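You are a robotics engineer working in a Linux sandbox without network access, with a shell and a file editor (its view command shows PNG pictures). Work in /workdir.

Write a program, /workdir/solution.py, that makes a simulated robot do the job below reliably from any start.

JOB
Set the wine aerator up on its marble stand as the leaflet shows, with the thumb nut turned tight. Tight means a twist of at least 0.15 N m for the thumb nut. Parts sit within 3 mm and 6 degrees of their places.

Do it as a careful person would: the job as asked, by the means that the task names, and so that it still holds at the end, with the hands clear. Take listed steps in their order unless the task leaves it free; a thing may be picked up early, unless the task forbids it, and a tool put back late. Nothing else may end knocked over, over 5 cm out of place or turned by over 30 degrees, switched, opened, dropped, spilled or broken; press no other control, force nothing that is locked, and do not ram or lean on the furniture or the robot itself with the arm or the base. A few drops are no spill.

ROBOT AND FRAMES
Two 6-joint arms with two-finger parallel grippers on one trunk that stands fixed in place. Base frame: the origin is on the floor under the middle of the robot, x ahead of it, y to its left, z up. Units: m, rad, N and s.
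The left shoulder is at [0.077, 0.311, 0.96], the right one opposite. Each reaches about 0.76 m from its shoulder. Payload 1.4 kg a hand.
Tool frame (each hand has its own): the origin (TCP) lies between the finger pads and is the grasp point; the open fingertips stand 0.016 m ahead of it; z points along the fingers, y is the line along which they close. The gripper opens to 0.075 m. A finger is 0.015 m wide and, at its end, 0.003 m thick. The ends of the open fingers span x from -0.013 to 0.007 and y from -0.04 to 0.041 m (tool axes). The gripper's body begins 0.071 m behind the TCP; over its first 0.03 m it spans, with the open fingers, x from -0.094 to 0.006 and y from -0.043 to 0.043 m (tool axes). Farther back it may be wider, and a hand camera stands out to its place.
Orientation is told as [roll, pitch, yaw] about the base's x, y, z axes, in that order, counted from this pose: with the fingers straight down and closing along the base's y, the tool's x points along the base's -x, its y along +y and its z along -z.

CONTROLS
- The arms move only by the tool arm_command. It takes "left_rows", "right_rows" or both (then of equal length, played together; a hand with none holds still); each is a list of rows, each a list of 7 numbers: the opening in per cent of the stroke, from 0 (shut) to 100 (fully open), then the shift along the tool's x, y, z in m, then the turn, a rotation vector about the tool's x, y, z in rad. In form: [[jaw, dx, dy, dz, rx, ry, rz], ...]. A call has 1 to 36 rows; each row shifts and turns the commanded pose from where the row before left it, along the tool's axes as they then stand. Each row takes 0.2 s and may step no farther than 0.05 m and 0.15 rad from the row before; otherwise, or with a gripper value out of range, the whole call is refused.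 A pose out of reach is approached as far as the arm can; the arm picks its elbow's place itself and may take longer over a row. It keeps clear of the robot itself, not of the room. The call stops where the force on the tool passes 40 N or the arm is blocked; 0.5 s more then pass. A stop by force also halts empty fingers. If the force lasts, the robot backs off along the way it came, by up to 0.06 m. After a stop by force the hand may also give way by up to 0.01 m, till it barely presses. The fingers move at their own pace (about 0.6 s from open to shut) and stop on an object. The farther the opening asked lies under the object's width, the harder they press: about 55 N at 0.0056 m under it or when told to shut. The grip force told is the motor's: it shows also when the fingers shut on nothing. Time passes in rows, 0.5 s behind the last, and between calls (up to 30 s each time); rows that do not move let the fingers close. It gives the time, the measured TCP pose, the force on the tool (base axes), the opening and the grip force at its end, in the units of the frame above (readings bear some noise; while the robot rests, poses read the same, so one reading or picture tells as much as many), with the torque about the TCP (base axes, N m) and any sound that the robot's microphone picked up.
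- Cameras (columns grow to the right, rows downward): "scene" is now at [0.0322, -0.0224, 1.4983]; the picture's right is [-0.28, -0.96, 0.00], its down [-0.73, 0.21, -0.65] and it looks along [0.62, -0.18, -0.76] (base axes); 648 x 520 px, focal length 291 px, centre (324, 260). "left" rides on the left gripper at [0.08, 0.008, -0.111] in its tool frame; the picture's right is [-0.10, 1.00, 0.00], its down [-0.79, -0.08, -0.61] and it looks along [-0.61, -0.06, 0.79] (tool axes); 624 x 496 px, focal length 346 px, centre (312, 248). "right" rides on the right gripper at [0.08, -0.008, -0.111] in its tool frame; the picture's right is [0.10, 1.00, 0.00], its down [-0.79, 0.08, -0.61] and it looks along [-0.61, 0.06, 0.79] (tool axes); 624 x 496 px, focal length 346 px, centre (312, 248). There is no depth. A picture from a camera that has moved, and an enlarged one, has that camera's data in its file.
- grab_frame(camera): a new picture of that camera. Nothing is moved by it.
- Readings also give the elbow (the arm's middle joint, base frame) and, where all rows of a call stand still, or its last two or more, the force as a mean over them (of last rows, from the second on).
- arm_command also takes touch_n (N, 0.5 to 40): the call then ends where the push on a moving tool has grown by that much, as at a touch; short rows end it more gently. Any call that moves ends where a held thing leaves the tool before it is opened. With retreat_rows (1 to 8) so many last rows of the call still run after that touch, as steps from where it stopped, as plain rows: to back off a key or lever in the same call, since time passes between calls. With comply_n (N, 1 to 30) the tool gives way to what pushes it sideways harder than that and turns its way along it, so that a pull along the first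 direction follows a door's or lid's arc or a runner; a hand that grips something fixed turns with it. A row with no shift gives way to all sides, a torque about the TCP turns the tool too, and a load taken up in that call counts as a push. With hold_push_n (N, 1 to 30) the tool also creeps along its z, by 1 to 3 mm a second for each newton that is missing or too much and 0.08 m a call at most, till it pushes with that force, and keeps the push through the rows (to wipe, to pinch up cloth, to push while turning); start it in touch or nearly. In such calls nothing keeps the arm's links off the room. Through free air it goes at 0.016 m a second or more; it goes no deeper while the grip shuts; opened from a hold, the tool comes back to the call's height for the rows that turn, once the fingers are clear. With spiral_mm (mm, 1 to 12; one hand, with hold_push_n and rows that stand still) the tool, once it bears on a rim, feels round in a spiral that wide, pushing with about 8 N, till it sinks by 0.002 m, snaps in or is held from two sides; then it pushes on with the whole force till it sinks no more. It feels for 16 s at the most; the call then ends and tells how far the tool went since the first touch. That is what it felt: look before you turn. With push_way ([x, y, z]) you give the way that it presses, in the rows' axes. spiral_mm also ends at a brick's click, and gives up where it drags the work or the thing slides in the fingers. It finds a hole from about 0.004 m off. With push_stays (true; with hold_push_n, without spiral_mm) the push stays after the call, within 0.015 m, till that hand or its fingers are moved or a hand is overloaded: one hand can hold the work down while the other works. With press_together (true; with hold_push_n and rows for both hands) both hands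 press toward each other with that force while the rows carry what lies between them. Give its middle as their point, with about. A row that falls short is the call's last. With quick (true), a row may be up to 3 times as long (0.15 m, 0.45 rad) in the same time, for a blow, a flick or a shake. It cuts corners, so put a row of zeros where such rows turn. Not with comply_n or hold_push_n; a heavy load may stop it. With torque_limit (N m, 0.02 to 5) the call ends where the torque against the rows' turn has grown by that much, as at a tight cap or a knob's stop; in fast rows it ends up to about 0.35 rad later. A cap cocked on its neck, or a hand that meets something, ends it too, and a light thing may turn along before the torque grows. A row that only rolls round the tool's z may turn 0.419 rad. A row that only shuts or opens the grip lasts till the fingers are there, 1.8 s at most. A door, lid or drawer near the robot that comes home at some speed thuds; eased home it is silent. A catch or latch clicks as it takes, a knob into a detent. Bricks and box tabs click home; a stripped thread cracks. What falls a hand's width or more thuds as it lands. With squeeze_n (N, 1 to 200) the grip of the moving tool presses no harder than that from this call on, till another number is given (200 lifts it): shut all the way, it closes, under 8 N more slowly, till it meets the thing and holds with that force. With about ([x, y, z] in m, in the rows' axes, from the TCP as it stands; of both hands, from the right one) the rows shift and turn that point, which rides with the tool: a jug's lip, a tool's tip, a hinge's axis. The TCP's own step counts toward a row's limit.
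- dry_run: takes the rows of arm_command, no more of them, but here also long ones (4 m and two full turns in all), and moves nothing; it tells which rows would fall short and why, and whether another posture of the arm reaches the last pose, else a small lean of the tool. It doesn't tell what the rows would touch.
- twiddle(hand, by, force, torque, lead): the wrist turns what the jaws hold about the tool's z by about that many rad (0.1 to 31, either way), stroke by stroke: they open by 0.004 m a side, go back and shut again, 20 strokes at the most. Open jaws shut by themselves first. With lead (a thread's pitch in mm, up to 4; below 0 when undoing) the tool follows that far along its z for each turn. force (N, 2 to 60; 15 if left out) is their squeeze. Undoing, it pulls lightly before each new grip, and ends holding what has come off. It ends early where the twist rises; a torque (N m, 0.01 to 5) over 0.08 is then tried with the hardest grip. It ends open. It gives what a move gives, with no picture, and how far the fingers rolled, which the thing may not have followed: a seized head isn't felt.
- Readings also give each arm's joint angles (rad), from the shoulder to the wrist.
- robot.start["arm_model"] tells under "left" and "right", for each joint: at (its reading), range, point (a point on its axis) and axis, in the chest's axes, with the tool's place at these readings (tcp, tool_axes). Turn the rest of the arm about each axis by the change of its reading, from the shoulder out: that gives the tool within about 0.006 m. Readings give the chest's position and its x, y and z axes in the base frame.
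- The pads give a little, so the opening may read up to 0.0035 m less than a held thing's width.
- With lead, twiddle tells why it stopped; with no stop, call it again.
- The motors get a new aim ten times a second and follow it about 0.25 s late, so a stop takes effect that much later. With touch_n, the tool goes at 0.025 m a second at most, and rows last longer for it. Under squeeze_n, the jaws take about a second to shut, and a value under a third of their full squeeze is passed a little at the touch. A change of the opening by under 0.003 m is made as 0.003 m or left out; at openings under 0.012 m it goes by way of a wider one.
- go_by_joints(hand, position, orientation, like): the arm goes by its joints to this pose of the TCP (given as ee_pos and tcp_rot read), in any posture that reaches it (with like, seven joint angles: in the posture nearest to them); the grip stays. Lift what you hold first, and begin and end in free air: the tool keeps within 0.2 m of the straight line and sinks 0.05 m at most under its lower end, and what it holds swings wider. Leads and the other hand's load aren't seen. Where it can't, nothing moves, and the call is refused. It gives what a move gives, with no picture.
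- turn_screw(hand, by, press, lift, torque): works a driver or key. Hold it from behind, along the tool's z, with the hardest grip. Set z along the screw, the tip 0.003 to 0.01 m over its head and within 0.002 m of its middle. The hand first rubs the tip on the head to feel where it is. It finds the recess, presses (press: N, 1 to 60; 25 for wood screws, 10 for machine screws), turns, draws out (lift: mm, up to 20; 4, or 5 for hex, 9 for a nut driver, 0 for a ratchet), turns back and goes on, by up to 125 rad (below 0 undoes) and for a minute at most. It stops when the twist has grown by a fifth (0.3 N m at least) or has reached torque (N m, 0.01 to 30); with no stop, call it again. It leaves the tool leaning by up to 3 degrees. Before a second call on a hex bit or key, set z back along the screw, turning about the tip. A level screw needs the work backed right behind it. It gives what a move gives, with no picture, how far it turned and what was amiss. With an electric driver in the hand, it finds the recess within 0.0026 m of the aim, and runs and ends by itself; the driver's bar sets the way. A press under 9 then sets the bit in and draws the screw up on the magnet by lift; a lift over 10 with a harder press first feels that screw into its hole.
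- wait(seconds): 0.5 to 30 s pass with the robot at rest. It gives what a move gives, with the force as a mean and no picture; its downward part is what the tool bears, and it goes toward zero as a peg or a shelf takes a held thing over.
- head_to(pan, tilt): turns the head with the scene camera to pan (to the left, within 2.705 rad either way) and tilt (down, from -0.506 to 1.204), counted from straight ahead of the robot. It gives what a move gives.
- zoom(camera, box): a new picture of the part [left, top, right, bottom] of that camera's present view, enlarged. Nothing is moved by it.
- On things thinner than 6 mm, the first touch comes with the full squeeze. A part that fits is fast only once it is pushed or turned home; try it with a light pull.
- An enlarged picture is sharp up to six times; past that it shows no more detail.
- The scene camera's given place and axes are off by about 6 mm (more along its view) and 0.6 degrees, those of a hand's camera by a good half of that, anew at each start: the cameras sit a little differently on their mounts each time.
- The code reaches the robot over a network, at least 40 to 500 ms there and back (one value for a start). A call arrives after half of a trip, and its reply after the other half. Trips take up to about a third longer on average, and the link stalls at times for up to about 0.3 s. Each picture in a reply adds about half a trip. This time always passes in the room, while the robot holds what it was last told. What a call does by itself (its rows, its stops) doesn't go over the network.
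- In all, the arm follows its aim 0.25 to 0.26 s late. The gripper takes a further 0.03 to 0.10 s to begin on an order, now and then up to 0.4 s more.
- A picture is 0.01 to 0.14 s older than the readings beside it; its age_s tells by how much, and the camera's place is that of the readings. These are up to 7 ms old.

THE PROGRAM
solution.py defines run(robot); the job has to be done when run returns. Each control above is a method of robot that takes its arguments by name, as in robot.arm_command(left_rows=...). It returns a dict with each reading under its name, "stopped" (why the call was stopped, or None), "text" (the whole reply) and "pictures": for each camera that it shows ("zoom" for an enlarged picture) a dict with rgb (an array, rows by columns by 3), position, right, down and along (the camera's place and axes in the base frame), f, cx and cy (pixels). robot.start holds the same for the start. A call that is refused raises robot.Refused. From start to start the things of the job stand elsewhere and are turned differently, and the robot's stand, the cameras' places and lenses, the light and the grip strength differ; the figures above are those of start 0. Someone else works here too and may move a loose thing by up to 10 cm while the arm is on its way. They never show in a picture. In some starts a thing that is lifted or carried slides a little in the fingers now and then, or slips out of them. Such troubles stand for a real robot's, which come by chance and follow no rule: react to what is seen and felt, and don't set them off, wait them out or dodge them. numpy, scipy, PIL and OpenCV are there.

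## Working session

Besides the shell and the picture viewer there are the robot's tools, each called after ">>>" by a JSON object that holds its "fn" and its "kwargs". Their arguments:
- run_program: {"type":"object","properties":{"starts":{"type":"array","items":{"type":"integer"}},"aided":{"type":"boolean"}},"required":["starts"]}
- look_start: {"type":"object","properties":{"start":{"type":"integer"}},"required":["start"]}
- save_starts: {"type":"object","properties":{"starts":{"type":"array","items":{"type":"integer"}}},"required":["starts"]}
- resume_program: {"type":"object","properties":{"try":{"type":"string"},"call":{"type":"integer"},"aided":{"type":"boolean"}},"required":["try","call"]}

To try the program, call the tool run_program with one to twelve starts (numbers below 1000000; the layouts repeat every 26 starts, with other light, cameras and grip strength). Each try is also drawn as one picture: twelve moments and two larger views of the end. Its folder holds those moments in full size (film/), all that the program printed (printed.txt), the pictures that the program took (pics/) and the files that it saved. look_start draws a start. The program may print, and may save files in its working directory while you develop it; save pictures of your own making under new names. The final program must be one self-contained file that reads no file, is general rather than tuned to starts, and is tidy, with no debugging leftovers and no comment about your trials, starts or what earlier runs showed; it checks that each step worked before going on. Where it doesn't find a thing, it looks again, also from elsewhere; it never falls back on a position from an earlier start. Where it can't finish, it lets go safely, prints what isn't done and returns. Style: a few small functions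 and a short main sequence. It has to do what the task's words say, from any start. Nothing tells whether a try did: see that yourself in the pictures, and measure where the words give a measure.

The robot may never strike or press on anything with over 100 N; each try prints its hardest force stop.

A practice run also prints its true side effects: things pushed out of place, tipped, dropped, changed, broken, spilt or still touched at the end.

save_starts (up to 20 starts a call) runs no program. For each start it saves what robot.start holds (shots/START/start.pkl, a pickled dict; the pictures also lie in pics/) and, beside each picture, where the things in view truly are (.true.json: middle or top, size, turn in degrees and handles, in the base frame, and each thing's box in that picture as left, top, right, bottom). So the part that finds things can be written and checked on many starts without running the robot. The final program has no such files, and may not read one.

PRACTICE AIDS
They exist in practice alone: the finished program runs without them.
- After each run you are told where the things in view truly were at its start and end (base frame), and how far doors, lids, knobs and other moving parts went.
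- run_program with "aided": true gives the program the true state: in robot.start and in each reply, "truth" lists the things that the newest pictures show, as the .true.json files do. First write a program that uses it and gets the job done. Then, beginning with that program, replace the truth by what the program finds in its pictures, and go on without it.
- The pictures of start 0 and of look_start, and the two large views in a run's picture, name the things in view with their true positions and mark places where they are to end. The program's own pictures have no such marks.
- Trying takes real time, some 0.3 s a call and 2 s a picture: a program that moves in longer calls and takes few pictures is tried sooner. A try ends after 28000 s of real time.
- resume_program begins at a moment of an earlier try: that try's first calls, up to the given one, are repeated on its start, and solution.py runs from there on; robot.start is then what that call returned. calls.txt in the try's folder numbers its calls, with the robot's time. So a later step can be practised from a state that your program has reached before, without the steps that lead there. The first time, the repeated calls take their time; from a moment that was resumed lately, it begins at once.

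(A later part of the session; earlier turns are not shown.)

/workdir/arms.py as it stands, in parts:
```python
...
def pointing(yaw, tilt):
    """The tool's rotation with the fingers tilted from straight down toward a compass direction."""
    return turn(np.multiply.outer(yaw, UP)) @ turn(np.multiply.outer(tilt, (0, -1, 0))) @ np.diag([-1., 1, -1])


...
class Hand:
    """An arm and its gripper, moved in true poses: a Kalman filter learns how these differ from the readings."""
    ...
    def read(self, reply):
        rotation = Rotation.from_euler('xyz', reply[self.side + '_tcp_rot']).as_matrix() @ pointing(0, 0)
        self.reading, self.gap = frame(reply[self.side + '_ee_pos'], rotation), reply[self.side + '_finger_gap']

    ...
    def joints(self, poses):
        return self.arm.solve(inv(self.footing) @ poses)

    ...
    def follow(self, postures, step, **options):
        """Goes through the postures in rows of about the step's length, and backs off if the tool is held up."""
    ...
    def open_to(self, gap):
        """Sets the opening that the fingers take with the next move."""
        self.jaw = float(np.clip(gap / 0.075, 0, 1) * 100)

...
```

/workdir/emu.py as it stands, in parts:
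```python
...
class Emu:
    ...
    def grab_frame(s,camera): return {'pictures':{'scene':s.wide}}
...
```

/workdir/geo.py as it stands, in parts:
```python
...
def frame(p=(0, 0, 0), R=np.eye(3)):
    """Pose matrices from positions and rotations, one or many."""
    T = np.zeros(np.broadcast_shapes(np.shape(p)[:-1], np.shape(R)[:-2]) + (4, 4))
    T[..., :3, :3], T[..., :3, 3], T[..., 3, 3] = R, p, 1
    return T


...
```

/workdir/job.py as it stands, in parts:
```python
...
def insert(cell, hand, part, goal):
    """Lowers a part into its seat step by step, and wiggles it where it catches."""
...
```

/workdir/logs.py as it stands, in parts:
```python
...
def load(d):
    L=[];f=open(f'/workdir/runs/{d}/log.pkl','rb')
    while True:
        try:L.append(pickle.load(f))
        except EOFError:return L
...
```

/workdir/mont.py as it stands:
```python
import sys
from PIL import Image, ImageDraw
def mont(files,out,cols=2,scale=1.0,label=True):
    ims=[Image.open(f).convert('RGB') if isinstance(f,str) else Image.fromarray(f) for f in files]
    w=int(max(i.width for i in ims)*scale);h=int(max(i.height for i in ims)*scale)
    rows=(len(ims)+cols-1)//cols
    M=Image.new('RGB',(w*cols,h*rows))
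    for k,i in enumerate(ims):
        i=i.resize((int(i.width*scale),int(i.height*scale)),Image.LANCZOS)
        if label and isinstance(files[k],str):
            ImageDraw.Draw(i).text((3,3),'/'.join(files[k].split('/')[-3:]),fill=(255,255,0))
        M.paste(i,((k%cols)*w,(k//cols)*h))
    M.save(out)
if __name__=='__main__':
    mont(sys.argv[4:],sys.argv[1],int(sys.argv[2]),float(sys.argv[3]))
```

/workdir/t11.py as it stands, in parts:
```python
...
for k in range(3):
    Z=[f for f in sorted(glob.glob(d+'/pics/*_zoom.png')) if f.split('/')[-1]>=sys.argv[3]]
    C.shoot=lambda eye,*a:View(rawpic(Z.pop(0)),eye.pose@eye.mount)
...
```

>>> {"fn": "run_program", "kwargs": {"starts": [104,105,107,109,111,115,118,119,122,123,126,129]}}

```text
start 104: the program ran to its end; ended at 924 s after 573 calls; force stops 0; side effects: none; picture: runs/043_start104/film.png
truly, at the start (base frame, m): marble aerator stand middle [0.508, -0.005, 0.88], turned -90.0 degrees; drip cup middle [0.413, 0.125, 0.778], turned -90.0 degrees; ring arm middle [0.518, 0.17, 0.779], turned -90.0 degrees; wine aerator middle [0.417, -0.202, 0.819], turned 158.0 degrees; sediment sieve middle [0.519, -0.187, 0.781], turned 6.0 degrees; thumb nut middle [0.372, -0.006, 0.778], turned 147.0 degrees; black work board middle [0.468, 0.0, 0.796], turned -90.0 degrees; aerator leaflet middle [0.678, -0.01, 0.893], turned -90.0 degrees
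truly, at the end (base frame, m): marble aerator stand middle [0.511, -0.006, 0.88], turned -91.0 degrees; drip cup middle [0.511, -0.031, 0.798], turned -45.0 degrees; ring arm middle [0.511, -0.001, 0.969], turned -91.0 degrees; wine aerator middle [0.491, -0.187, 0.819], turned 39.0 degrees; sediment sieve middle [0.559, -0.172, 0.781], turned -37.0 degrees; thumb nut middle [0.512, 0.044, 0.988], turned 165.0 degrees
truly, parts that move: middle table drawer slides from 0 (shut) to 330 (open) mm: 0 at the start, 0 to 0 on the way, 0 at the end; left table drawer slides from 0 (shut) to 330 (open) mm: 0 at the start, 0 to 0 on the way, 0 at the end; right table drawer slides from 0 (shut) to 330 (open) mm: 0 at the start, 0 to 0 on the way, 0 at the end
A step failed: stopped in row 7 (right hand): the held thing left the tool; the commanded pose is now the measured one
A step failed: the aerator is not where it was
A step failed: the aerator is not to be seen
A step failed: the aerator is not where it was
A step failed: the aerator is not where it was
A step failed: the aerator is not to be seen
A step failed: the aerator is not where it was
A step failed: the aerator is not where it was
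A step failed: the aerator is not to be seen
A step failed: the aerator is not where it was
Not done: place the aerator, place the sieve

start 105: the program ran to its end; ended at 639 s after 370 calls; force stops 0; side effects: none; picture: runs/043_start105/film.png
truly, at the start (base frame, m): marble aerator stand middle [0.458, 0.045, 0.88], turned -90.0 degrees; drip cup middle [0.363, 0.175, 0.778], turned -90.0 degrees; ring arm middle [0.468, 0.22, 0.779], turned -90.0 degrees; wine aerator middle [0.423, -0.083, 0.819], turned -113.0 degrees; sediment sieve middle [0.364, -0.206, 0.78], turned 53.0 degrees; thumb nut middle [0.307, 0.108, 0.772], turned 19.0 degrees; black work board middle [0.418, 0.05, 0.796], turned -90.0 degrees; aerator leaflet middle [0.628, 0.04, 0.893], turned -90.0 degrees; tumbler middle [0.63, -0.46, 0.806], turned -90.0 degrees; dip dish middle [0.62, -0.31, 0.78], turned -90.0 degrees; right table drawer middle [0.513, -0.537, 0.639], slid to 0.0 (shut 0.0, open 0.33); middle table drawer middle [0.513, 0.05, 0.639], slid to 0.0 (shut 0.0, open 0.33)
truly, at the end (base frame, m): marble aerator stand middle [0.461, 0.043, 0.88], turned -91.0 degrees; drip cup middle [0.461, 0.018, 0.798], turned -76.0 degrees; ring arm middle [0.462, 0.048, 0.969], turned -91.0 degrees; wine aerator middle [0.462, 0.017, 0.957], turned -99.0 degrees; sediment sieve middle [0.461, 0.017, 1.005], turned 159.0 degrees; thumb nut middle [0.462, 0.093, 0.988], turned -100.0 degrees; black work board middle [0.419, 0.049, 0.796], turned -90.0 degrees
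truly, parts that move: right table drawer slides from 0 (shut) to 330 (open) mm: 0 at the start, 0 to 0 on the way, 0 at the end; middle table drawer slides from 0 (shut) to 330 (open) mm: 0 at the start, 0 to 0 on the way, 0 at the end

start 107: the program ran to its end; ended at 905 s after 601 calls; force stops 0; side effects: ring arm on the floor; picture: runs/043_start107/film.png
truly, at the start (base frame, m): marble aerator stand middle [0.505, -0.073, 0.88], turned -90.0 degrees; drip cup middle [0.409, 0.016, 0.778], turned -96.0 degrees; ring arm middle [0.491, 0.11, 0.779], turned 96.0 degrees; wine aerator middle [0.498, -0.226, 0.819], turned 175.0 degrees; sediment sieve middle [0.387, -0.108, 0.781], turned -95.0 degrees; thumb nut middle [0.415, 0.137, 0.778], turned -90.0 degrees; black work board middle [0.465, -0.068, 0.796], turned -90.0 degrees; aerator leaflet middle [0.678, -0.01, 0.893], turned -90.0 degrees
truly, at the end (base frame, m): marble aerator stand middle [0.505, -0.073, 0.88], turned -90.0 degrees; drip cup middle [0.505, -0.099, 0.798], turned -107.0 degrees; ring arm middle [0.395, 0.242, 0.006], turned 105.0 degrees; wine aerator middle [0.498, -0.226, 0.819], turned 175.0 degrees; sediment sieve middle [0.387, -0.108, 0.781], turned -95.0 degrees; thumb nut middle [0.415, 0.137, 0.778], turned -90.0 degrees; black work board middle [0.465, -0.068, 0.796], turned -90.0 degrees
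truly, parts that move: middle table drawer slides from 0 (shut) to 330 (open) mm: 0 at the start, 0 to 0 on the way, 0 at the end; right table drawer slides from 0 (shut) to 330 (open) mm: 0 at the start, 0 to 0 on the way, 0 at the end
A step failed: stopped in row 5 (right hand): the held thing left the tool; the commanded pose is now the measured one
A step failed: the ring arm is not to be seen
A step failed: the ring arm is not to be seen
A step failed: the ring arm is not to be seen
A step failed: the ring arm is not to be seen
A step failed: the ring arm is not to be seen
A step failed: the ring arm is not to be seen
A step failed: the ring arm is not to be seen
A step failed: the ring arm is not to be seen
A step failed: the ring arm is not to be seen
Not done: place the ring arm, place the thumb nut, tighten the thumb nut, place the aerator, place the sieve

start 109: the program ran to its end; ended at 600 s after 396 calls; force stops 0; side effects: none; picture: runs/043_start109/film.png
truly, at the start (base frame, m): marble aerator stand middle [0.508, -0.005, 0.88], turned -90.0 degrees; drip cup middle [0.399, 0.074, 0.778], turned -112.0 degrees; ring arm middle [0.518, 0.17, 0.779], turned -90.0 degrees; wine aerator middle [0.395, -0.049, 0.819], turned 67.0 degrees; sediment sieve middle [0.53, -0.181, 0.781], turned -4.0 degrees; thumb nut middle [0.558, 0.261, 0.771], turned -92.0 degrees; black work board middle [0.468, 0.0, 0.796], turned -90.0 degrees; aerator leaflet middle [0.678, -0.01, 0.893], turned -90.0 degrees
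truly, at the end (base frame, m): marble aerator stand middle [0.509, -0.006, 0.88], turned -90.0 degrees; drip cup middle [0.509, -0.03, 0.798], turned -39.0 degrees; ring arm middle [0.509, 0.0, 0.969], turned -91.0 degrees; wine aerator middle [0.508, -0.03, 0.957], turned 95.0 degrees; sediment sieve middle [0.508, -0.03, 1.005], turned 12.0 degrees; thumb nut middle [0.509, 0.044, 0.988], turned -135.0 degrees
truly, parts that move: middle table drawer slides from 0 (shut) to 330 (open) mm: 0 at the start, 0 to 0 on the way, 0 at the end; left table drawer slides from 0 (shut) to 330 (open) mm: 0 at the start, 0 to 0 on the way, 0 at the end; right table drawer slides from 0 (shut) to 330 (open) mm: 0 at the start, 0 to 0 on the way, 0 at the end
A step failed: stopped in row 7 (right hand): the held thing left the tool; the commanded pose is now the measured one

start 111: the program ran to its end; ended at 720 s after 418 calls; force stops 0; side effects: none; picture: runs/043_start111/film.png
truly, at the start (base frame, m): marble aerator stand middle [0.557, 0.018, 0.88], turned -86.0 degrees; drip cup middle [0.427, 0.004, 0.778], turned -147.0 degrees; ring arm middle [0.568, 0.22, 0.779], turned -90.0 degrees; wine aerator middle [0.422, -0.107, 0.819], turned -115.0 degrees; thumb nut middle [0.468, 0.255, 0.778], turned -90.0 degrees; black work board middle [0.518, 0.05, 0.796], turned -90.0 degrees
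truly, at the end (base frame, m): marble aerator stand middle [0.558, 0.019, 0.88], turned -87.0 degrees; drip cup middle [0.559, -0.006, 0.798], turned -102.0 degrees; ring arm middle [0.557, 0.024, 0.969], turned -87.0 degrees; wine aerator middle [0.559, -0.005, 0.957], turned -114.0 degrees; sediment sieve middle [0.559, -0.005, 1.005], turned -159.0 degrees; thumb nut middle [0.555, 0.069, 0.988], turned -115.0 degrees
truly, parts that move: middle table drawer slides from 0 (shut) to 330 (open) mm: 0 at the start, 0 to 0 on the way, 0 at the end; left table drawer slides from 0 (shut) to 330 (open) mm: 0 at the start, 0 to 0 on the way, 0 at the end; right table drawer slides from 0 (shut) to 330 (open) mm: 0 at the start, 0 to 0 on the way, 0 at the end

start 115: the program ran to its end; ended at 608 s after 379 calls; force stops 0; side effects: none; picture: runs/043_start115/film.png
truly, at the start (base frame, m): marble aerator stand middle [0.467, 0.035, 0.88], turned -45.0 degrees; drip cup middle [0.534, -0.081, 0.778], turned -122.0 degrees; ring arm middle [0.341, 0.164, 0.779], turned 118.0 degrees; wine aerator middle [0.343, -0.022, 0.819], turned -91.0 degrees; sediment sieve middle [0.491, -0.184, 0.781], turned 75.0 degrees; thumb nut middle [0.255, 0.121, 0.778], turned -45.0 degrees; black work board middle [0.435, 0.01, 0.796], turned -45.0 degrees; aerator leaflet middle [0.592, 0.154, 0.893], turned -45.0 degrees; record brush middle [0.382, 0.382, 0.771], turned -53.0 degrees; coaster middle [0.283, 0.481, 0.763], turned -35.0 degrees; screw cap middle [0.692, 0.231, 1.127], turned 135.0 degrees; middle table drawer middle [0.504, 0.08, 0.639], slid to 0.0 (shut 0.0, open 0.33); whisky bottle middle [0.544, 0.495, 0.911], turned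 -57.0 degrees
truly, at the end (base frame, m): marble aerator stand middle [0.469, 0.032, 0.88], turned -45.0 degrees; drip cup middle [0.487, 0.015, 0.798], turned -137.0 degrees; ring arm middle [0.465, 0.036, 0.969], turned -46.0 degrees; wine aerator middle [0.486, 0.013, 0.957], turned -59.0 degrees; sediment sieve middle [0.486, 0.013, 1.005], turned 60.0 degrees; thumb nut middle [0.434, 0.068, 0.988], turned -91.0 degrees; record brush middle [0.382, 0.382, 0.771], turned -53.0 degrees; coaster middle [0.283, 0.481, 0.763], turned -35.0 degrees; bottle stopper middle [0.456, 0.576, 1.073], turned -35.0 degrees; coaster middle [0.198, 0.566, 0.763], turned -45.0 degrees; whisky bottle middle [0.456, 0.576, 0.943], turned -35.0 degrees; bottle stopper middle [0.544, 0.495, 1.009], turned -57.0 degrees; whisky bottle middle [0.544, 0.495, 0.911], turned -57.0 degrees; aerator leaflet middle [0.592, 0.154, 0.893], turned -45.0 degrees
truly, parts that move: middle table drawer slides from 0 (shut) to 330 (open) mm: 0 at the start, 0 to 0 on the way, 0 at the end; speed knob turns from 0 (shut) to 60 (open) degrees: 60 at the start, 60 to 60 on the way, 60 at the end; power and volume knob turns from 0 (shut) to 240 (open) degrees: -0 at the start, -0 to -0 on the way, -0 at the end

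start 118: the program ran to its end; ended at 634 s after 409 calls; force stops 0; side effects: none; picture: runs/043_start118/film.png
truly, at the start (base frame, m): marble aerator stand middle [0.575, 0.002, 0.88], turned -45.0 degrees; drip cup middle [0.446, -0.013, 0.778], turned -66.0 degrees; ring arm middle [0.458, 0.133, 0.779], turned -45.0 degrees; wine aerator middle [0.607, -0.15, 0.822], turned -45.0 degrees; sediment sieve middle [0.506, -0.136, 0.779], turned 127.0 degrees; thumb nut middle [0.415, 0.047, 0.778], turned 134.0 degrees; coaster middle [0.304, 0.53, 0.763], turned -45.0 degrees; coaster middle [0.389, 0.445, 0.763], turned -35.0 degrees; power and volume knob middle [0.501, 0.623, 0.892], turned to -0.0 degrees (shut 0.0, open 240.0); bottle stopper middle [0.562, 0.541, 1.073], turned -35.0 degrees; whisky bottle middle [0.562, 0.541, 0.943], turned -35.0 degrees; record brush middle [0.488, 0.346, 0.771], turned -53.0 degrees; bottle stopper middle [0.651, 0.46, 1.009], turned -57.0 degrees; pickup head middle [0.557, 0.712, 0.915], turned to -4.1 degrees (shut -9.0, open 2.0); turntable platter middle [0.431, 0.817, 0.891], turned to -0.0 degrees (shut 0.0, open 360.0); record player middle [0.452, 0.775, 0.858], turned -45.0 degrees
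truly, at the end (base frame, m): marble aerator stand middle [0.576, 0.002, 0.88], turned -45.0 degrees; drip cup middle [0.593, -0.015, 0.798], turned -52.0 degrees; ring arm middle [0.572, 0.006, 0.969], turned -45.0 degrees; wine aerator middle [0.594, -0.015, 0.957], turned -30.0 degrees; sediment sieve middle [0.595, -0.016, 1.005], turned -175.0 degrees; thumb nut middle [0.54, 0.037, 0.988], turned -163.0 degrees; coaster middle [0.389, 0.445, 0.763], turned -35.0 degrees; coaster middle [0.304, 0.53, 0.763], turned -45.0 degrees; record brush middle [0.488, 0.346, 0.771], turned -53.0 degrees; bottle stopper middle [0.562, 0.541, 1.073], turned -35.0 degrees; whisky bottle middle [0.562, 0.541, 0.943], turned -35.0 degrees; bottle stopper middle [0.651, 0.46, 1.009], turned -57.0 degrees
truly, parts that move: power and volume knob turns from 0 (shut) to 240 (open) degrees: -0 at the start, -0 to -0 on the way, -0 at the end; pickup head turns from -9 (shut) to 2 (open) degrees: -4.1 at the start, -4.1 to -4.1 on the way, -4.1 at the end; turntable platter turns from 0 (shut) to 360 (open) degrees: -0 at the start, -0 to -0 on the way, -0 at the end; middle table drawer slides from 0 (shut) to 330 (open) mm: 0 at the start, 0 to 0 on the way, 0 at the end

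start 119: the program ran to its end; ended at 639 s after 379 calls; force stops 0; side effects: none; picture: runs/043_start119/film.png
truly, at the start (base frame, m): marble aerator stand middle [0.451, -0.009, 0.88], turned -26.0 degrees; drip cup middle [0.412, 0.134, 0.778], turned 56.0 degrees; ring arm middle [0.518, 0.17, 0.779], turned -90.0 degrees; wine aerator middle [0.417, -0.225, 0.819], turned -133.0 degrees; sediment sieve middle [0.508, -0.205, 0.781], turned -90.0 degrees; thumb nut middle [0.418, 0.205, 0.778], turned -90.0 degrees
truly, at the end (base frame, m): marble aerator stand middle [0.454, -0.006, 0.88], turned -27.0 degrees; drip cup middle [0.477, -0.018, 0.798], turned 153.0 degrees; ring arm middle [0.449, -0.004, 0.969], turned -28.0 degrees; wine aerator middle [0.476, -0.018, 0.957], turned -115.0 degrees; sediment sieve middle [0.476, -0.018, 1.005], turned -104.0 degrees; thumb nut middle [0.41, 0.017, 0.988], turned -131.0 degrees
truly, parts that move: middle table drawer slides from 0 (shut) to 330 (open) mm: 0 at the start, 0 to 0 on the way, 0 at the end; left table drawer slides from 0 (shut) to 330 (open) mm: 0 at the start, 0 to 0 on the way, 0 at the end; right table drawer slides from 0 (shut) to 330 (open) mm: 0 at the start, 0 to 0 on the way, 0 at the end
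A step failed: the drip cup is not where it was

start 122: the program ran to its end; ended at 844 s after 526 calls; force stops 0; side effects: none; picture: runs/043_start122/film.png
truly, at the start (base frame, m): marble aerator stand middle [0.504, 0.052, 0.88], turned -179.0 degrees; drip cup middle [0.487, 0.187, 0.778], turned -40.0 degrees; ring arm middle [0.568, 0.22, 0.779], turned -90.0 degrees; wine aerator middle [0.551, -0.067, 0.819], turned -42.0 degrees; sediment sieve middle [0.541, -0.191, 0.781], turned 93.0 degrees; thumb nut middle [0.468, 0.255, 0.778], turned -90.0 degrees; black work board middle [0.518, 0.05, 0.796], turned -90.0 degrees
truly, at the end (base frame, m): marble aerator stand middle [0.508, 0.056, 0.88], turned 178.0 degrees; drip cup middle [0.484, 0.057, 0.798], turned -44.0 degrees; ring arm middle [0.514, 0.056, 0.969], turned 178.0 degrees; wine aerator middle [0.483, 0.057, 0.957], turned -61.0 degrees; sediment sieve middle [0.482, 0.057, 1.005], turned 87.0 degrees; thumb nut middle [0.558, 0.054, 0.988], turned -116.0 degrees
truly, parts that move: middle table drawer slides from 0 (shut) to 330 (open) mm: 0 at the start, 0 to 0 on the way, 0 at the end; left table drawer slides from 0 (shut) to 330 (open) mm: 0 at the start, 0 to 0 on the way, 0 at the end; right table drawer slides from 0 (shut) to 330 (open) mm: 0 at the start, 0 to 0 on the way, 0 at the end
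A step failed: stopped in row 4 (left hand): the held thing left the tool; the commanded pose is now the measured one
A step failed: stopped in row 7 (right hand): the held thing left the tool; the commanded pose is now the measured one
A step failed: stopped in row 9 (right hand): the held thing left the tool; the commanded pose is now the measured one

start 123: the program ran to its end; ended at 621 s after 387 calls; force stops 0; side effects: none; picture: runs/043_start123/film.png
truly, at the start (base frame, m): marble aerator stand middle [0.433, 0.144, 0.88], turned -45.0 degrees; drip cup middle [0.274, 0.168, 0.778], turned -45.0 degrees; ring arm middle [0.318, 0.29, 0.779], turned 145.0 degrees; wine aerator middle [0.53, 0.054, 0.819], turned -91.0 degrees; sediment sieve middle [0.358, 0.075, 0.781], turned 113.0 degrees; thumb nut middle [0.258, 0.091, 0.773], turned 125.0 degrees; aerator leaflet middle [0.557, 0.26, 0.893], turned -45.0 degrees; black work board middle [0.402, 0.119, 0.796], turned -45.0 degrees; record brush middle [0.346, 0.488, 0.771], turned -53.0 degrees; screw cap middle [0.663, 0.343, 0.975], turned 135.0 degrees; screw cap middle [0.657, 0.337, 1.127], turned 135.0 degrees; coaster middle [0.247, 0.587, 0.763], turned -35.0 degrees; whisky bottle middle [0.509, 0.601, 0.911], turned -57.0 degrees; middle table drawer middle [0.469, 0.186, 0.639], slid to 0.0 (shut 0.0, open 0.33); bottle stopper middle [0.421, 0.682, 1.073], turned -35.0 degrees; foil capsule middle [0.733, 0.305, 1.051], turned 135.0 degrees
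truly, at the end (base frame, m): marble aerator stand middle [0.434, 0.144, 0.88], turned -46.0 degrees; drip cup middle [0.452, 0.127, 0.798], turned -76.0 degrees; ring arm middle [0.431, 0.148, 0.969], turned -46.0 degrees; wine aerator middle [0.452, 0.126, 0.957], turned -138.0 degrees; sediment sieve middle [0.452, 0.126, 1.005], turned 67.0 degrees; thumb nut middle [0.399, 0.18, 0.988], turned -150.0 degrees; record brush middle [0.346, 0.488, 0.771], turned -53.0 degrees; coaster middle [0.247, 0.587, 0.763], turned -35.0 degrees; black work board middle [0.402, 0.119, 0.796], turned -45.0 degrees; aerator leaflet middle [0.557, 0.26, 0.893], turned -45.0 degrees; whisky bottle middle [0.421, 0.682, 0.943], turned -35.0 degrees; whisky bottle middle [0.509, 0.601, 0.911], turned -57.0 degrees; coaster middle [0.163, 0.672, 0.763], turned -45.0 degrees; screw cap middle [0.663, 0.343, 0.975], turned 135.0 degrees; screw cap middle [0.657, 0.337, 1.127], turned 135.0 degrees
truly, parts that move: middle table drawer slides from 0 (shut) to 330 (open) mm: 0 at the start, 0 to 0 on the way, 0 at the end

start 126: the program ran to its end; ended at 664 s after 387 calls; force stops 0; side effects: none; picture: runs/043_start126/film.png
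truly, at the start (base frame, m): marble aerator stand middle [0.383, 0.107, 0.88], turned 144.0 degrees; drip cup middle [0.297, 0.037, 0.778], turned 133.0 degrees; ring arm middle [0.281, 0.239, 0.779], turned -45.0 degrees; wine aerator middle [0.462, -0.126, 0.819], turned 10.0 degrees; sediment sieve middle [0.38, -0.064, 0.781], turned 58.0 degrees; thumb nut middle [0.216, 0.134, 0.778], turned 114.0 degrees; black work board middle [0.366, 0.083, 0.796], turned -45.0 degrees; aerator leaflet middle [0.522, 0.225, 0.893], turned -45.0 degrees; record brush middle [0.311, 0.453, 0.771], turned -53.0 degrees; screw cap middle [0.622, 0.302, 1.127], turned 135.0 degrees; foil capsule middle [0.698, 0.27, 1.051], turned 135.0 degrees
truly, at the end (base frame, m): marble aerator stand middle [0.385, 0.106, 0.88], turned 143.0 degrees; drip cup middle [0.365, 0.121, 0.798], turned 126.0 degrees; ring arm middle [0.39, 0.103, 0.969], turned 143.0 degrees; wine aerator middle [0.367, 0.121, 0.957], turned 18.0 degrees; sediment sieve middle [0.368, 0.121, 1.005], turned 81.0 degrees; thumb nut middle [0.425, 0.076, 0.988], turned 48.0 degrees; record brush middle [0.311, 0.453, 0.771], turned -53.0 degrees; coaster middle [0.212, 0.552, 0.763], turned -35.0 degrees; aerator leaflet middle [0.522, 0.225, 0.893], turned -45.0 degrees; whisky bottle middle [0.474, 0.566, 0.911], turned -57.0 degrees; whisky bottle middle [0.385, 0.647, 0.943], turned -35.0 degrees; black work board middle [0.367, 0.083, 0.796], turned -45.0 degrees; screw cap middle [0.628, 0.308, 0.975], turned 135.0 degrees; coaster middle [0.127, 0.636, 0.763], turned -45.0 degrees; screw cap middle [0.622, 0.302, 1.127], turned 135.0 degrees; booklet middle [0.623, 0.469, 0.855], turned 45.0 degrees
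truly, parts that move: middle table drawer slides from 0 (shut) to 330 (open) mm: 0 at the start, 0 to 0 on the way, 0 at the end; power and volume knob turns from 0 (shut) to 240 (open) degrees: -0 at the start, -0 to -0 on the way, -0 at the end

start 129: the program ran to its end; ended at 583 s after 379 calls; force stops 0; side effects: none; picture: runs/043_start129/film.png
truly, at the start (base frame, m): marble aerator stand middle [0.425, -0.04, 0.88], turned -131.0 degrees; drip cup middle [0.342, 0.033, 0.778], turned 0.0 degrees; ring arm middle [0.352, 0.168, 0.779], turned -45.0 degrees; wine aerator middle [0.501, -0.114, 0.822], turned -45.0 degrees; sediment sieve middle [0.581, -0.168, 0.781], turned -108.0 degrees; thumb nut middle [0.257, 0.122, 0.778], turned -45.0 degrees; black work board middle [0.437, 0.013, 0.796], turned -45.0 degrees; aerator leaflet middle [0.592, 0.154, 0.893], turned -45.0 degrees; record brush middle [0.382, 0.382, 0.771], turned -53.0 degrees; middle table drawer middle [0.504, 0.08, 0.639], slid to 0.0 (shut 0.0, open 0.33)
truly, at the end (base frame, m): marble aerator stand middle [0.424, -0.02, 0.88], turned -144.0 degrees; drip cup middle [0.405, -0.035, 0.798], turned -23.0 degrees; ring arm middle [0.428, -0.017, 0.969], turned -144.0 degrees; wine aerator middle [0.404, -0.035, 0.957], turned -36.0 degrees; sediment sieve middle [0.405, -0.035, 1.005], turned -71.0 degrees; thumb nut middle [0.465, 0.01, 0.988], turned -44.0 degrees; record brush middle [0.382, 0.382, 0.771], turned -53.0 degrees; coaster middle [0.283, 0.481, 0.763], turned -35.0 degrees; coaster middle [0.198, 0.566, 0.763], turned -45.0 degrees; whisky bottle middle [0.456, 0.576, 0.943], turned -35.0 degrees; bottle stopper middle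 [0.544, 0.495, 1.009], turned -57.0 degrees; whisky bottle middle [0.544, 0.495, 0.911], turned -57.0 degrees; aerator leaflet middle [0.592, 0.154, 0.893], turned -45.0 degrees
truly, parts that move: middle table drawer slides from 0 (shut) to 330 (open) mm: 0 at the start, 0 to 0 on the way, 0 at the end; power and volume knob turns from 0 (shut) to 240 (open) degrees: -0 at the start, -0 to -0 on the way, -0 at the end; speed knob turns from 0 (shut) to 60 (open) degrees: 60 at the start, 60 to 60 on the way, 60 at the end
A step failed: the thumb nut is not where it was
```

```bash
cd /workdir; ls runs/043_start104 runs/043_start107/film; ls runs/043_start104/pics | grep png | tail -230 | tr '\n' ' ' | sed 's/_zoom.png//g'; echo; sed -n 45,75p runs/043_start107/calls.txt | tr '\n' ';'
```

```text
runs/043_start104:
calls.txt
film
film.png
pics
printed.txt
solution.py

runs/043_start107/film:
00_0s.png
01_47s.png
02_75s.png
03_117s.png
04_168s.png
05_213s.png
06_300s.png
07_376s.png
08_520s.png
09_719s.png
10_806s.png
11_905s.png
073 076 078 081 083 086 089 090 091 092 093 096 098 100 105 108 110 112 114 116 120 122 123 124 125 128 130 138 140 147 150 156 159 165 168 174 177 183 186 192 195 201 203 210 212 219 221 228 230 237 239 245 248 254 256 263 265 271 273 280 282 289 291 297 299 306 308 314 317 323 325 331 334 340 343 344 345 347 349 352 364 365 366 367 368 369 371 372 373 380 381 382 383 384 385 386 387 388 390 391 393 394 398 399 401 402 405 406 408 409 412 413 416 417 420 421 423 424 427 428 430 431 438 439 440 441 442 443 445 446 447 454 455 456 457 458 459 460 461 462 464 465 466 472 473 474 475 476 477 478 479 481 483 484 486 487 490 491 493 494 497 498 500 501 505 506 508 509 512 513 515 516 519 520 522 523 529 530 531 532 533 534 536 537 543 544 545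 548 549 550 556 557 558 559 560 561 562 563 564 566 567 569 570 574 575 577 578 581 582 584 585 588 589 591 592 595 596 600 601 603 604 610 611 612 613 614 615 617 618 619 
45 75.5 s zoom;46 76.1 s zoom;47 76.6 s zoom;48 77.1 s zoom;49 77.6 s zoom;50 78.2 s zoom;51 82.8 s arm_command;52 82.9 s grab_frame;53 88.0 s arm_command;54 88.1 s zoom;55 89.6 s arm_command;56 90.4 s arm_command;57 90.5 s zoom;58 92.2 s arm_command;59 93.0 s arm_command;60 93.0 s zoom;61 94.7 s arm_command;62 95.5 s arm_command;63 96.5 s arm_command;64 97.9 s arm_command;65 98.0 s zoom;66 105.5 s arm_command;67 105.5 s zoom;68 108.1 s arm_command;69 108.2 s zoom;70 110.2 s arm_command;71 111.2 s arm_command;72 112.8 s arm_command;73 116.8 s arm_command;74 116.8 s zoom;75 117.4 s zoom;
```

View /workdir/runs/043_start104/film.png

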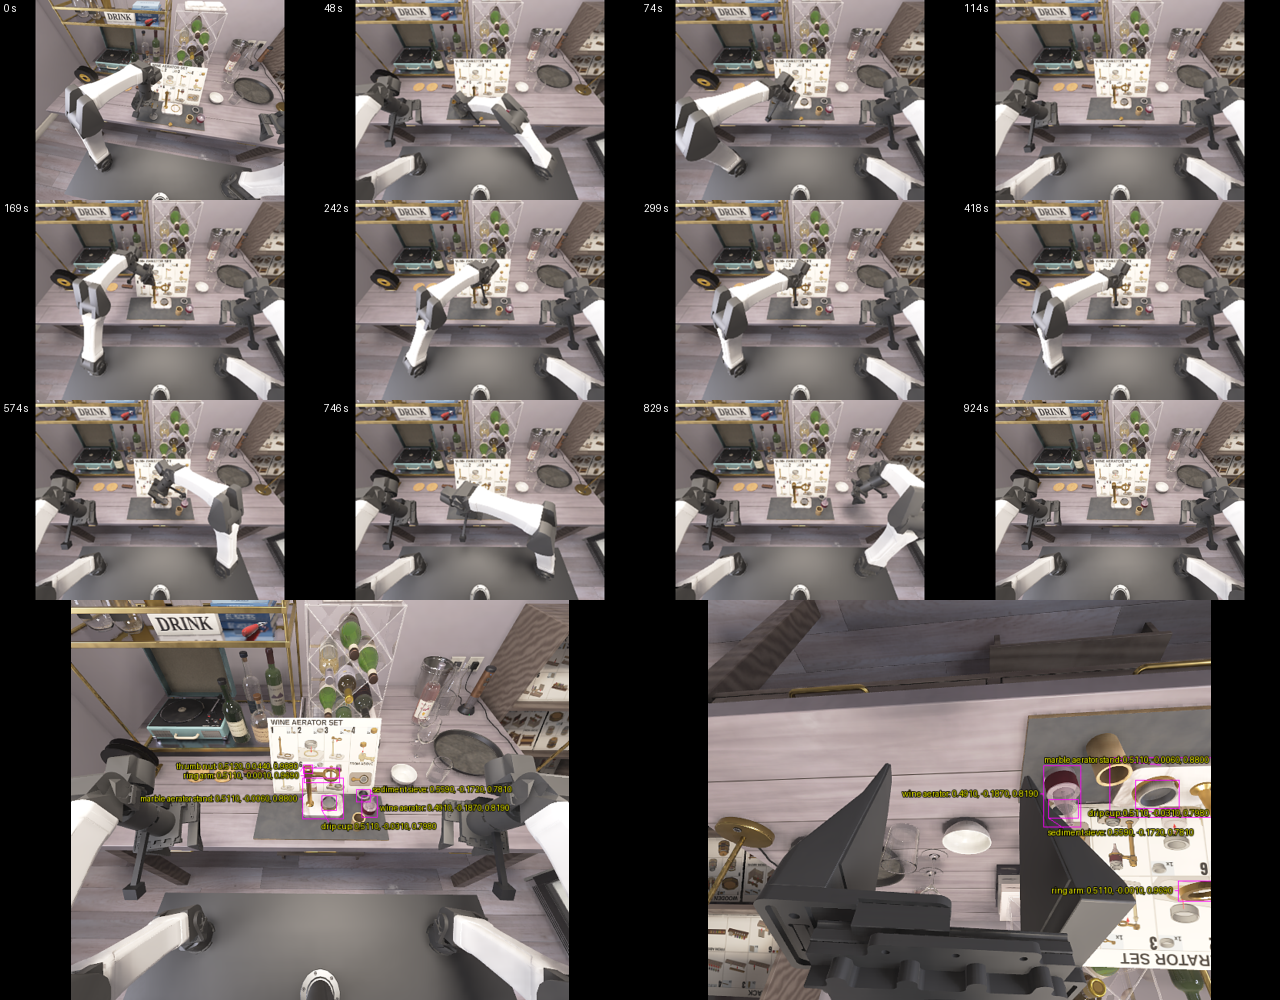

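```bash
cd /workdir && P=runs/043_start104/pics; python mont.py tmp/a.png 3 0.66 $P/352_zoom.png $P/368_zoom.png $P/371_zoom.png $P/372_zoom.png $P/373_zoom.png $P/347_zoom.png
```

```text
(no output)
```

View /workdir/tmp/a.png

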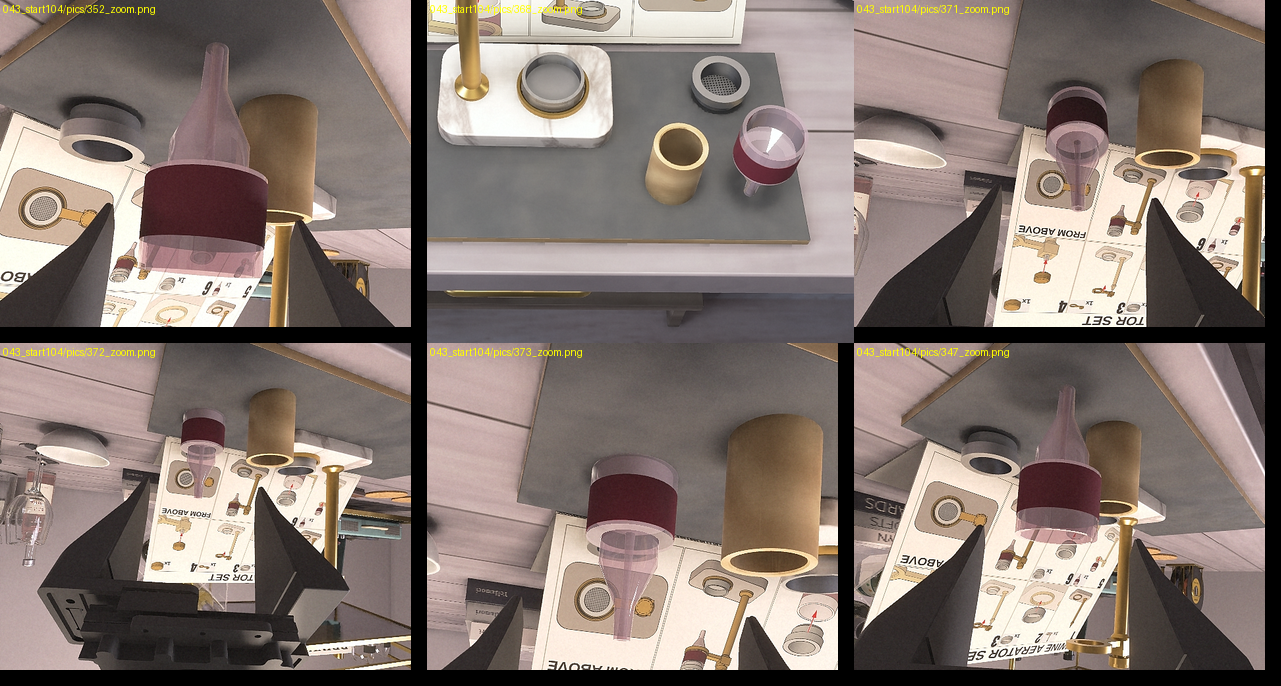

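View /workdir/runs/043_start107/film.png

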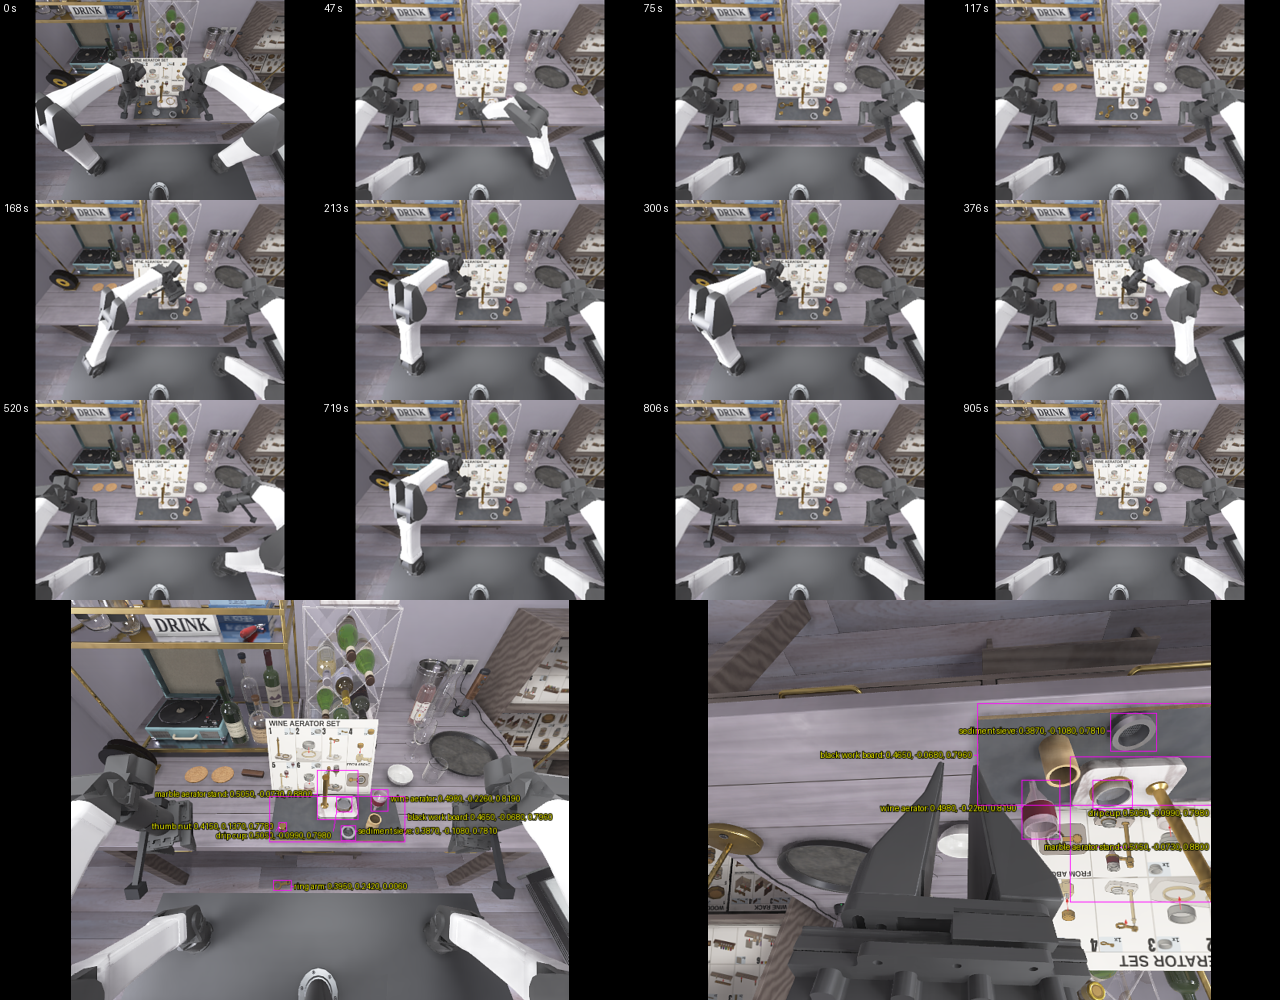

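```bash
cd /workdir && sed -n 325,362p runs/043_start104/calls.txt | tr '\n' ';'; echo; cat runs/043_start104/pics/371_zoom.json | head -c 600; echo; P=runs/043_start104/pics; python mont.py tmp/a.png 4 0.5 $P/343_zoom.png $P/345_zoom.png $P/349_zoom.png $P/364_zoom.png $P/365_zoom.png $P/366_zoom.png $P/367_zoom.png $P/369_zoom.png $P/380_zoom.png $P/381_zoom.png $P/382_zoom.png $P/386_zoom.png
```

```text
325 500.9 s zoom;326 501.5 s zoom;327 501.6 s zoom;328 501.8 s zoom;329 501.9 s zoom;330 507.7 s arm_command;331 507.8 s zoom;332 508.4 s zoom;333 509.1 s zoom;334 516.5 s arm_command;335 517.3 s arm_command;336 518.7 s arm_command;337 520.1 s arm_command;338 521.9 s arm_command;339 522.0 s zoom;340 522.6 s zoom;341 523.1 s zoom;342 523.2 s zoom;343 523.4 s zoom;344 523.5 s zoom;345 527.2 s zoom;346 528.4 s zoom;347 529.0 s zoom;348 533.0 s arm_command;349 533.1 s zoom;350 533.8 s zoom;351 536.7 s arm_command;352 536.8 s zoom;353 537.5 s zoom;354 542.6 s arm_command;355 545.0 s arm_command;356 545.1 s zoom;357 545.8 s zoom;358 548.5 s arm_command;359 548.6 s zoom;360 549.2 s zoom;361 553.7 s arm_command;362 556.1 s arm_command;
{"position": [0.2397, -0.2576, 0.9061], "right": [-0.3031, 0.9503, -0.0716], "down": [0.0527, 0.0918, 0.9944], "along": [0.9515, 0.2976, -0.0779], "f": 476.5, "cx": 340.8, "cy": 341.5, "age_s": 0.087}
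```

View /workdir/tmp/a.png

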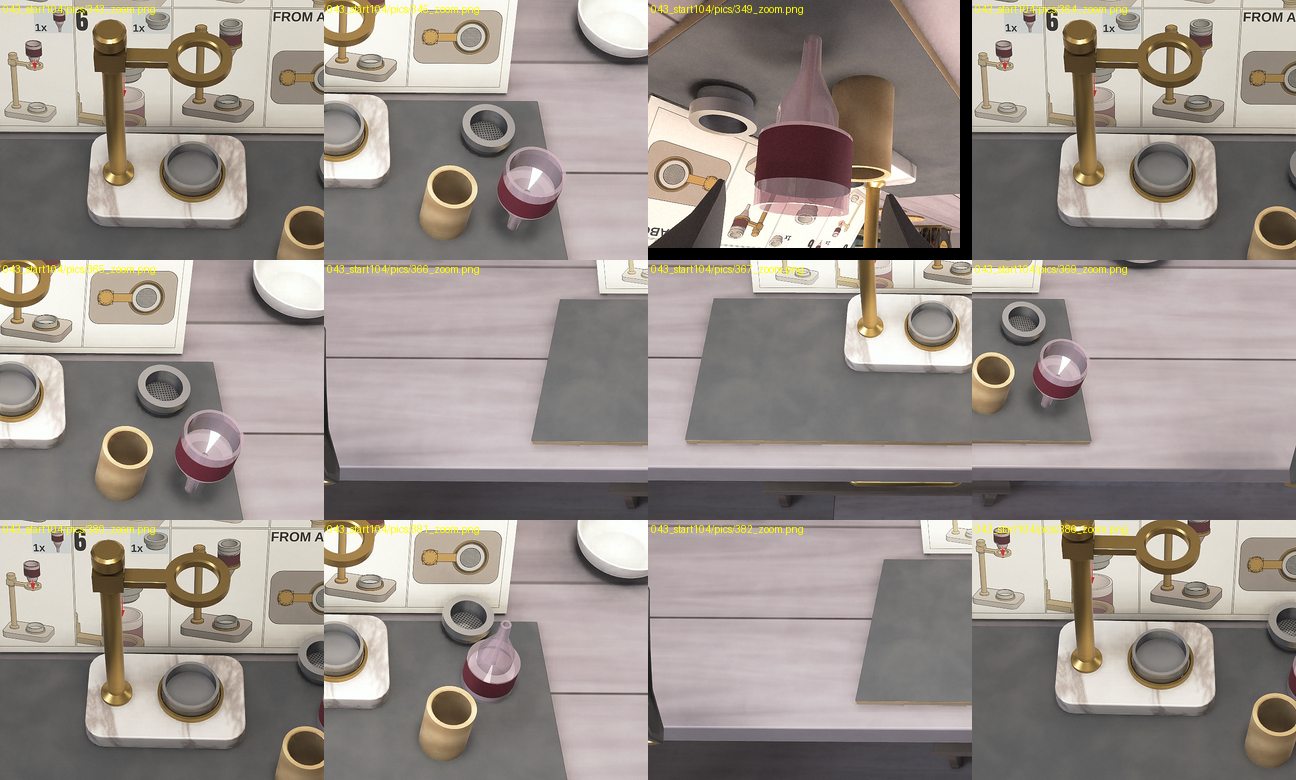

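```bash
cd /workdir && cat > solution.py <<'E'
import pickle
def run(robot):
    s=robot.start
    print({k:s[k] for k in s if k.startswith('right_') and k.split('_')[1] in('ee','tcp','finger','force')})
    r=robot.grab_frame(camera='scene')
    for t in r['truth']:
        if t['name'] in('wine aerator','sediment sieve','marble aerator stand','ring arm'): print(t['name'],t['centre'],t['yaw'],t['tilt'])
    for k in range(3):
        robot.wait(seconds=3); r=robot.grab_frame(camera='scene')
        for t in r['truth']:
            if t['name'] in('wine aerator',): print(t['name'],t['centre'],t['yaw'],t['tilt'])
E
```

```text
(no output)
```

>>> {"fn": "resume_program", "kwargs": {"try": "043_start104", "call": 329, "aided": true}}

```text
start 104: the program ran to its end; ended at 513 s after 7 calls; force stops 0; side effects: none; picture: runs/044_start104/film.png
truly, at the start (base frame, m): marble aerator stand middle [0.508, -0.005, 0.88], turned -90.0 degrees; drip cup middle [0.413, 0.125, 0.778], turned -90.0 degrees; ring arm middle [0.518, 0.17, 0.779], turned -90.0 degrees; wine aerator middle [0.417, -0.202, 0.819], turned 158.0 degrees; sediment sieve middle [0.519, -0.187, 0.781], turned 6.0 degrees; thumb nut middle [0.372, -0.006, 0.778], turned 147.0 degrees; black work board middle [0.468, 0.0, 0.796], turned -90.0 degrees; aerator leaflet middle [0.678, -0.01, 0.893], turned -90.0 degrees
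truly, at the end (base frame, m): marble aerator stand middle [0.511, -0.006, 0.88], turned -91.0 degrees; drip cup middle [0.511, -0.031, 0.798], turned -45.0 degrees; ring arm middle [0.511, -0.001, 0.969], turned -91.0 degrees; wine aerator middle [0.415, -0.204, 0.819], turned 152.0 degrees; sediment sieve middle [0.52, -0.188, 0.781], turned 6.0 degrees; thumb nut middle [0.512, 0.044, 0.988], turned 164.0 degrees
truly, parts that move: middle table drawer slides from 0 (shut) to 330 (open) mm: 0 at the start, 0 to 0 on the way, 0 at the end
{'right_ee_pos': [0.2321, -0.3292, 1.0102], 'right_tcp_rot': [-0.012, -0.267, -0.166], 'right_force': [-0.4, 0.1, -1.4], 'right_finger_gap': 0.015}
marble aerator stand [0.511, -0.006, 0.88] -91.0 0
ring arm [0.511, -0.001, 0.969] -91.0 0
wine aerator [0.415, -0.204, 0.819] 152.0 0
sediment sieve [0.52, -0.188, 0.781] 6.0 0
wine aerator [0.415, -0.204, 0.819] 152.0 0
wine aerator [0.415, -0.204, 0.819] 152.0 0
wine aerator [0.415, -0.204, 0.819] 152.0 0
```

>>> {"fn": "resume_program", "kwargs": {"try": "043_start104", "call": 330, "aided": true}}

```text
start 104: the program ran to its end; ended at 519 s after 7 calls; force stops 0; side effects: none; picture: runs/045_start104/film.png
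truly, at the start (base frame, m): marble aerator stand middle [0.508, -0.005, 0.88], turned -90.0 degrees; drip cup middle [0.413, 0.125, 0.778], turned -90.0 degrees; ring arm middle [0.518, 0.17, 0.779], turned -90.0 degrees; wine aerator middle [0.417, -0.202, 0.819], turned 158.0 degrees; sediment sieve middle [0.519, -0.187, 0.781], turned 6.0 degrees; thumb nut middle [0.372, -0.006, 0.778], turned 147.0 degrees; black work board middle [0.468, 0.0, 0.796], turned -90.0 degrees; aerator leaflet middle [0.678, -0.01, 0.893], turned -90.0 degrees
truly, at the end (base frame, m): marble aerator stand middle [0.511, -0.006, 0.88], turned -91.0 degrees; drip cup middle [0.511, -0.031, 0.798], turned -45.0 degrees; ring arm middle [0.511, -0.001, 0.969], turned -91.0 degrees; wine aerator middle [0.491, -0.187, 0.819], turned 39.0 degrees; sediment sieve middle [0.559, -0.172, 0.781], turned -37.0 degrees; thumb nut middle [0.512, 0.044, 0.988], turned 165.0 degrees; black work board middle [0.469, -0.001, 0.796], turned -90.0 degrees; dip dish middle [0.67, -0.36, 0.78], turned -90.0 degrees; aerator leaflet middle [0.678, -0.01, 0.893], turned -90.0 degrees; middle table drawer middle [0.563, 0.0, 0.639], slid to 0.0 (shut 0.0, open 0.33); tumbler middle [0.68, -0.51, 0.806], turned -90.0 degrees
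truly, parts that move: middle table drawer slides from 0 (shut) to 330 (open) mm: 0 at the start, 0 to 0 on the way, 0 at the end
{'right_ee_pos': [0.3701, -0.217, 0.8923], 'right_tcp_rot': [0.0, -0.838, 0.243], 'right_force': [-0.1, -1.0, 4.0], 'right_finger_gap': 0.0741}
marble aerator stand [0.511, -0.006, 0.88] -91.0 0
ring arm [0.511, -0.001, 0.969] -91.0 0
wine aerator [0.481, -0.188, 0.823] 39.0 169
sediment sieve [0.559, -0.172, 0.781] -37.0 0
wine aerator [0.491, -0.187, 0.819] 39.0 180
wine aerator [0.491, -0.187, 0.819] 39.0 180
wine aerator [0.491, -0.187, 0.819] 39.0 180
```

```bash
cd /workdir; cat > solution.py <<'E'
import sys; sys.path.insert(0,'/workdir')
import pickle
from job import *
def run(robot):
    class R:
        start=pickle.load(open('/workdir/shots/0/start.pkl','rb')); Refused=robot.Refused
        def arm_command(s,**k): s.r=robot.arm_command(**k); return s.r
    r=R(); h=Hand(r,'right'); h.read(robot.start)
    goal=frame([0.3701,-0.217,0.8923],Rotation.from_euler('xyz',[0,-.838,.243]).as_matrix()@pointing(0,0))
    q0,q1=h.q,h.joints(goal); h.open_to(.0746)
    for t in np.linspace(0,1,9)[1:]:
        h.follow(np.array([q0+t*(q1-q0)]),.03)
        p=robot.grab_frame(camera='right')
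        print(round(t,2),h.reading[:3,3].round(3),h.gap,[(a['centre'],a['tilt']) for a in p['truth'] if a['name']=='wine aerator'])
E
```

```text
(no output)
```

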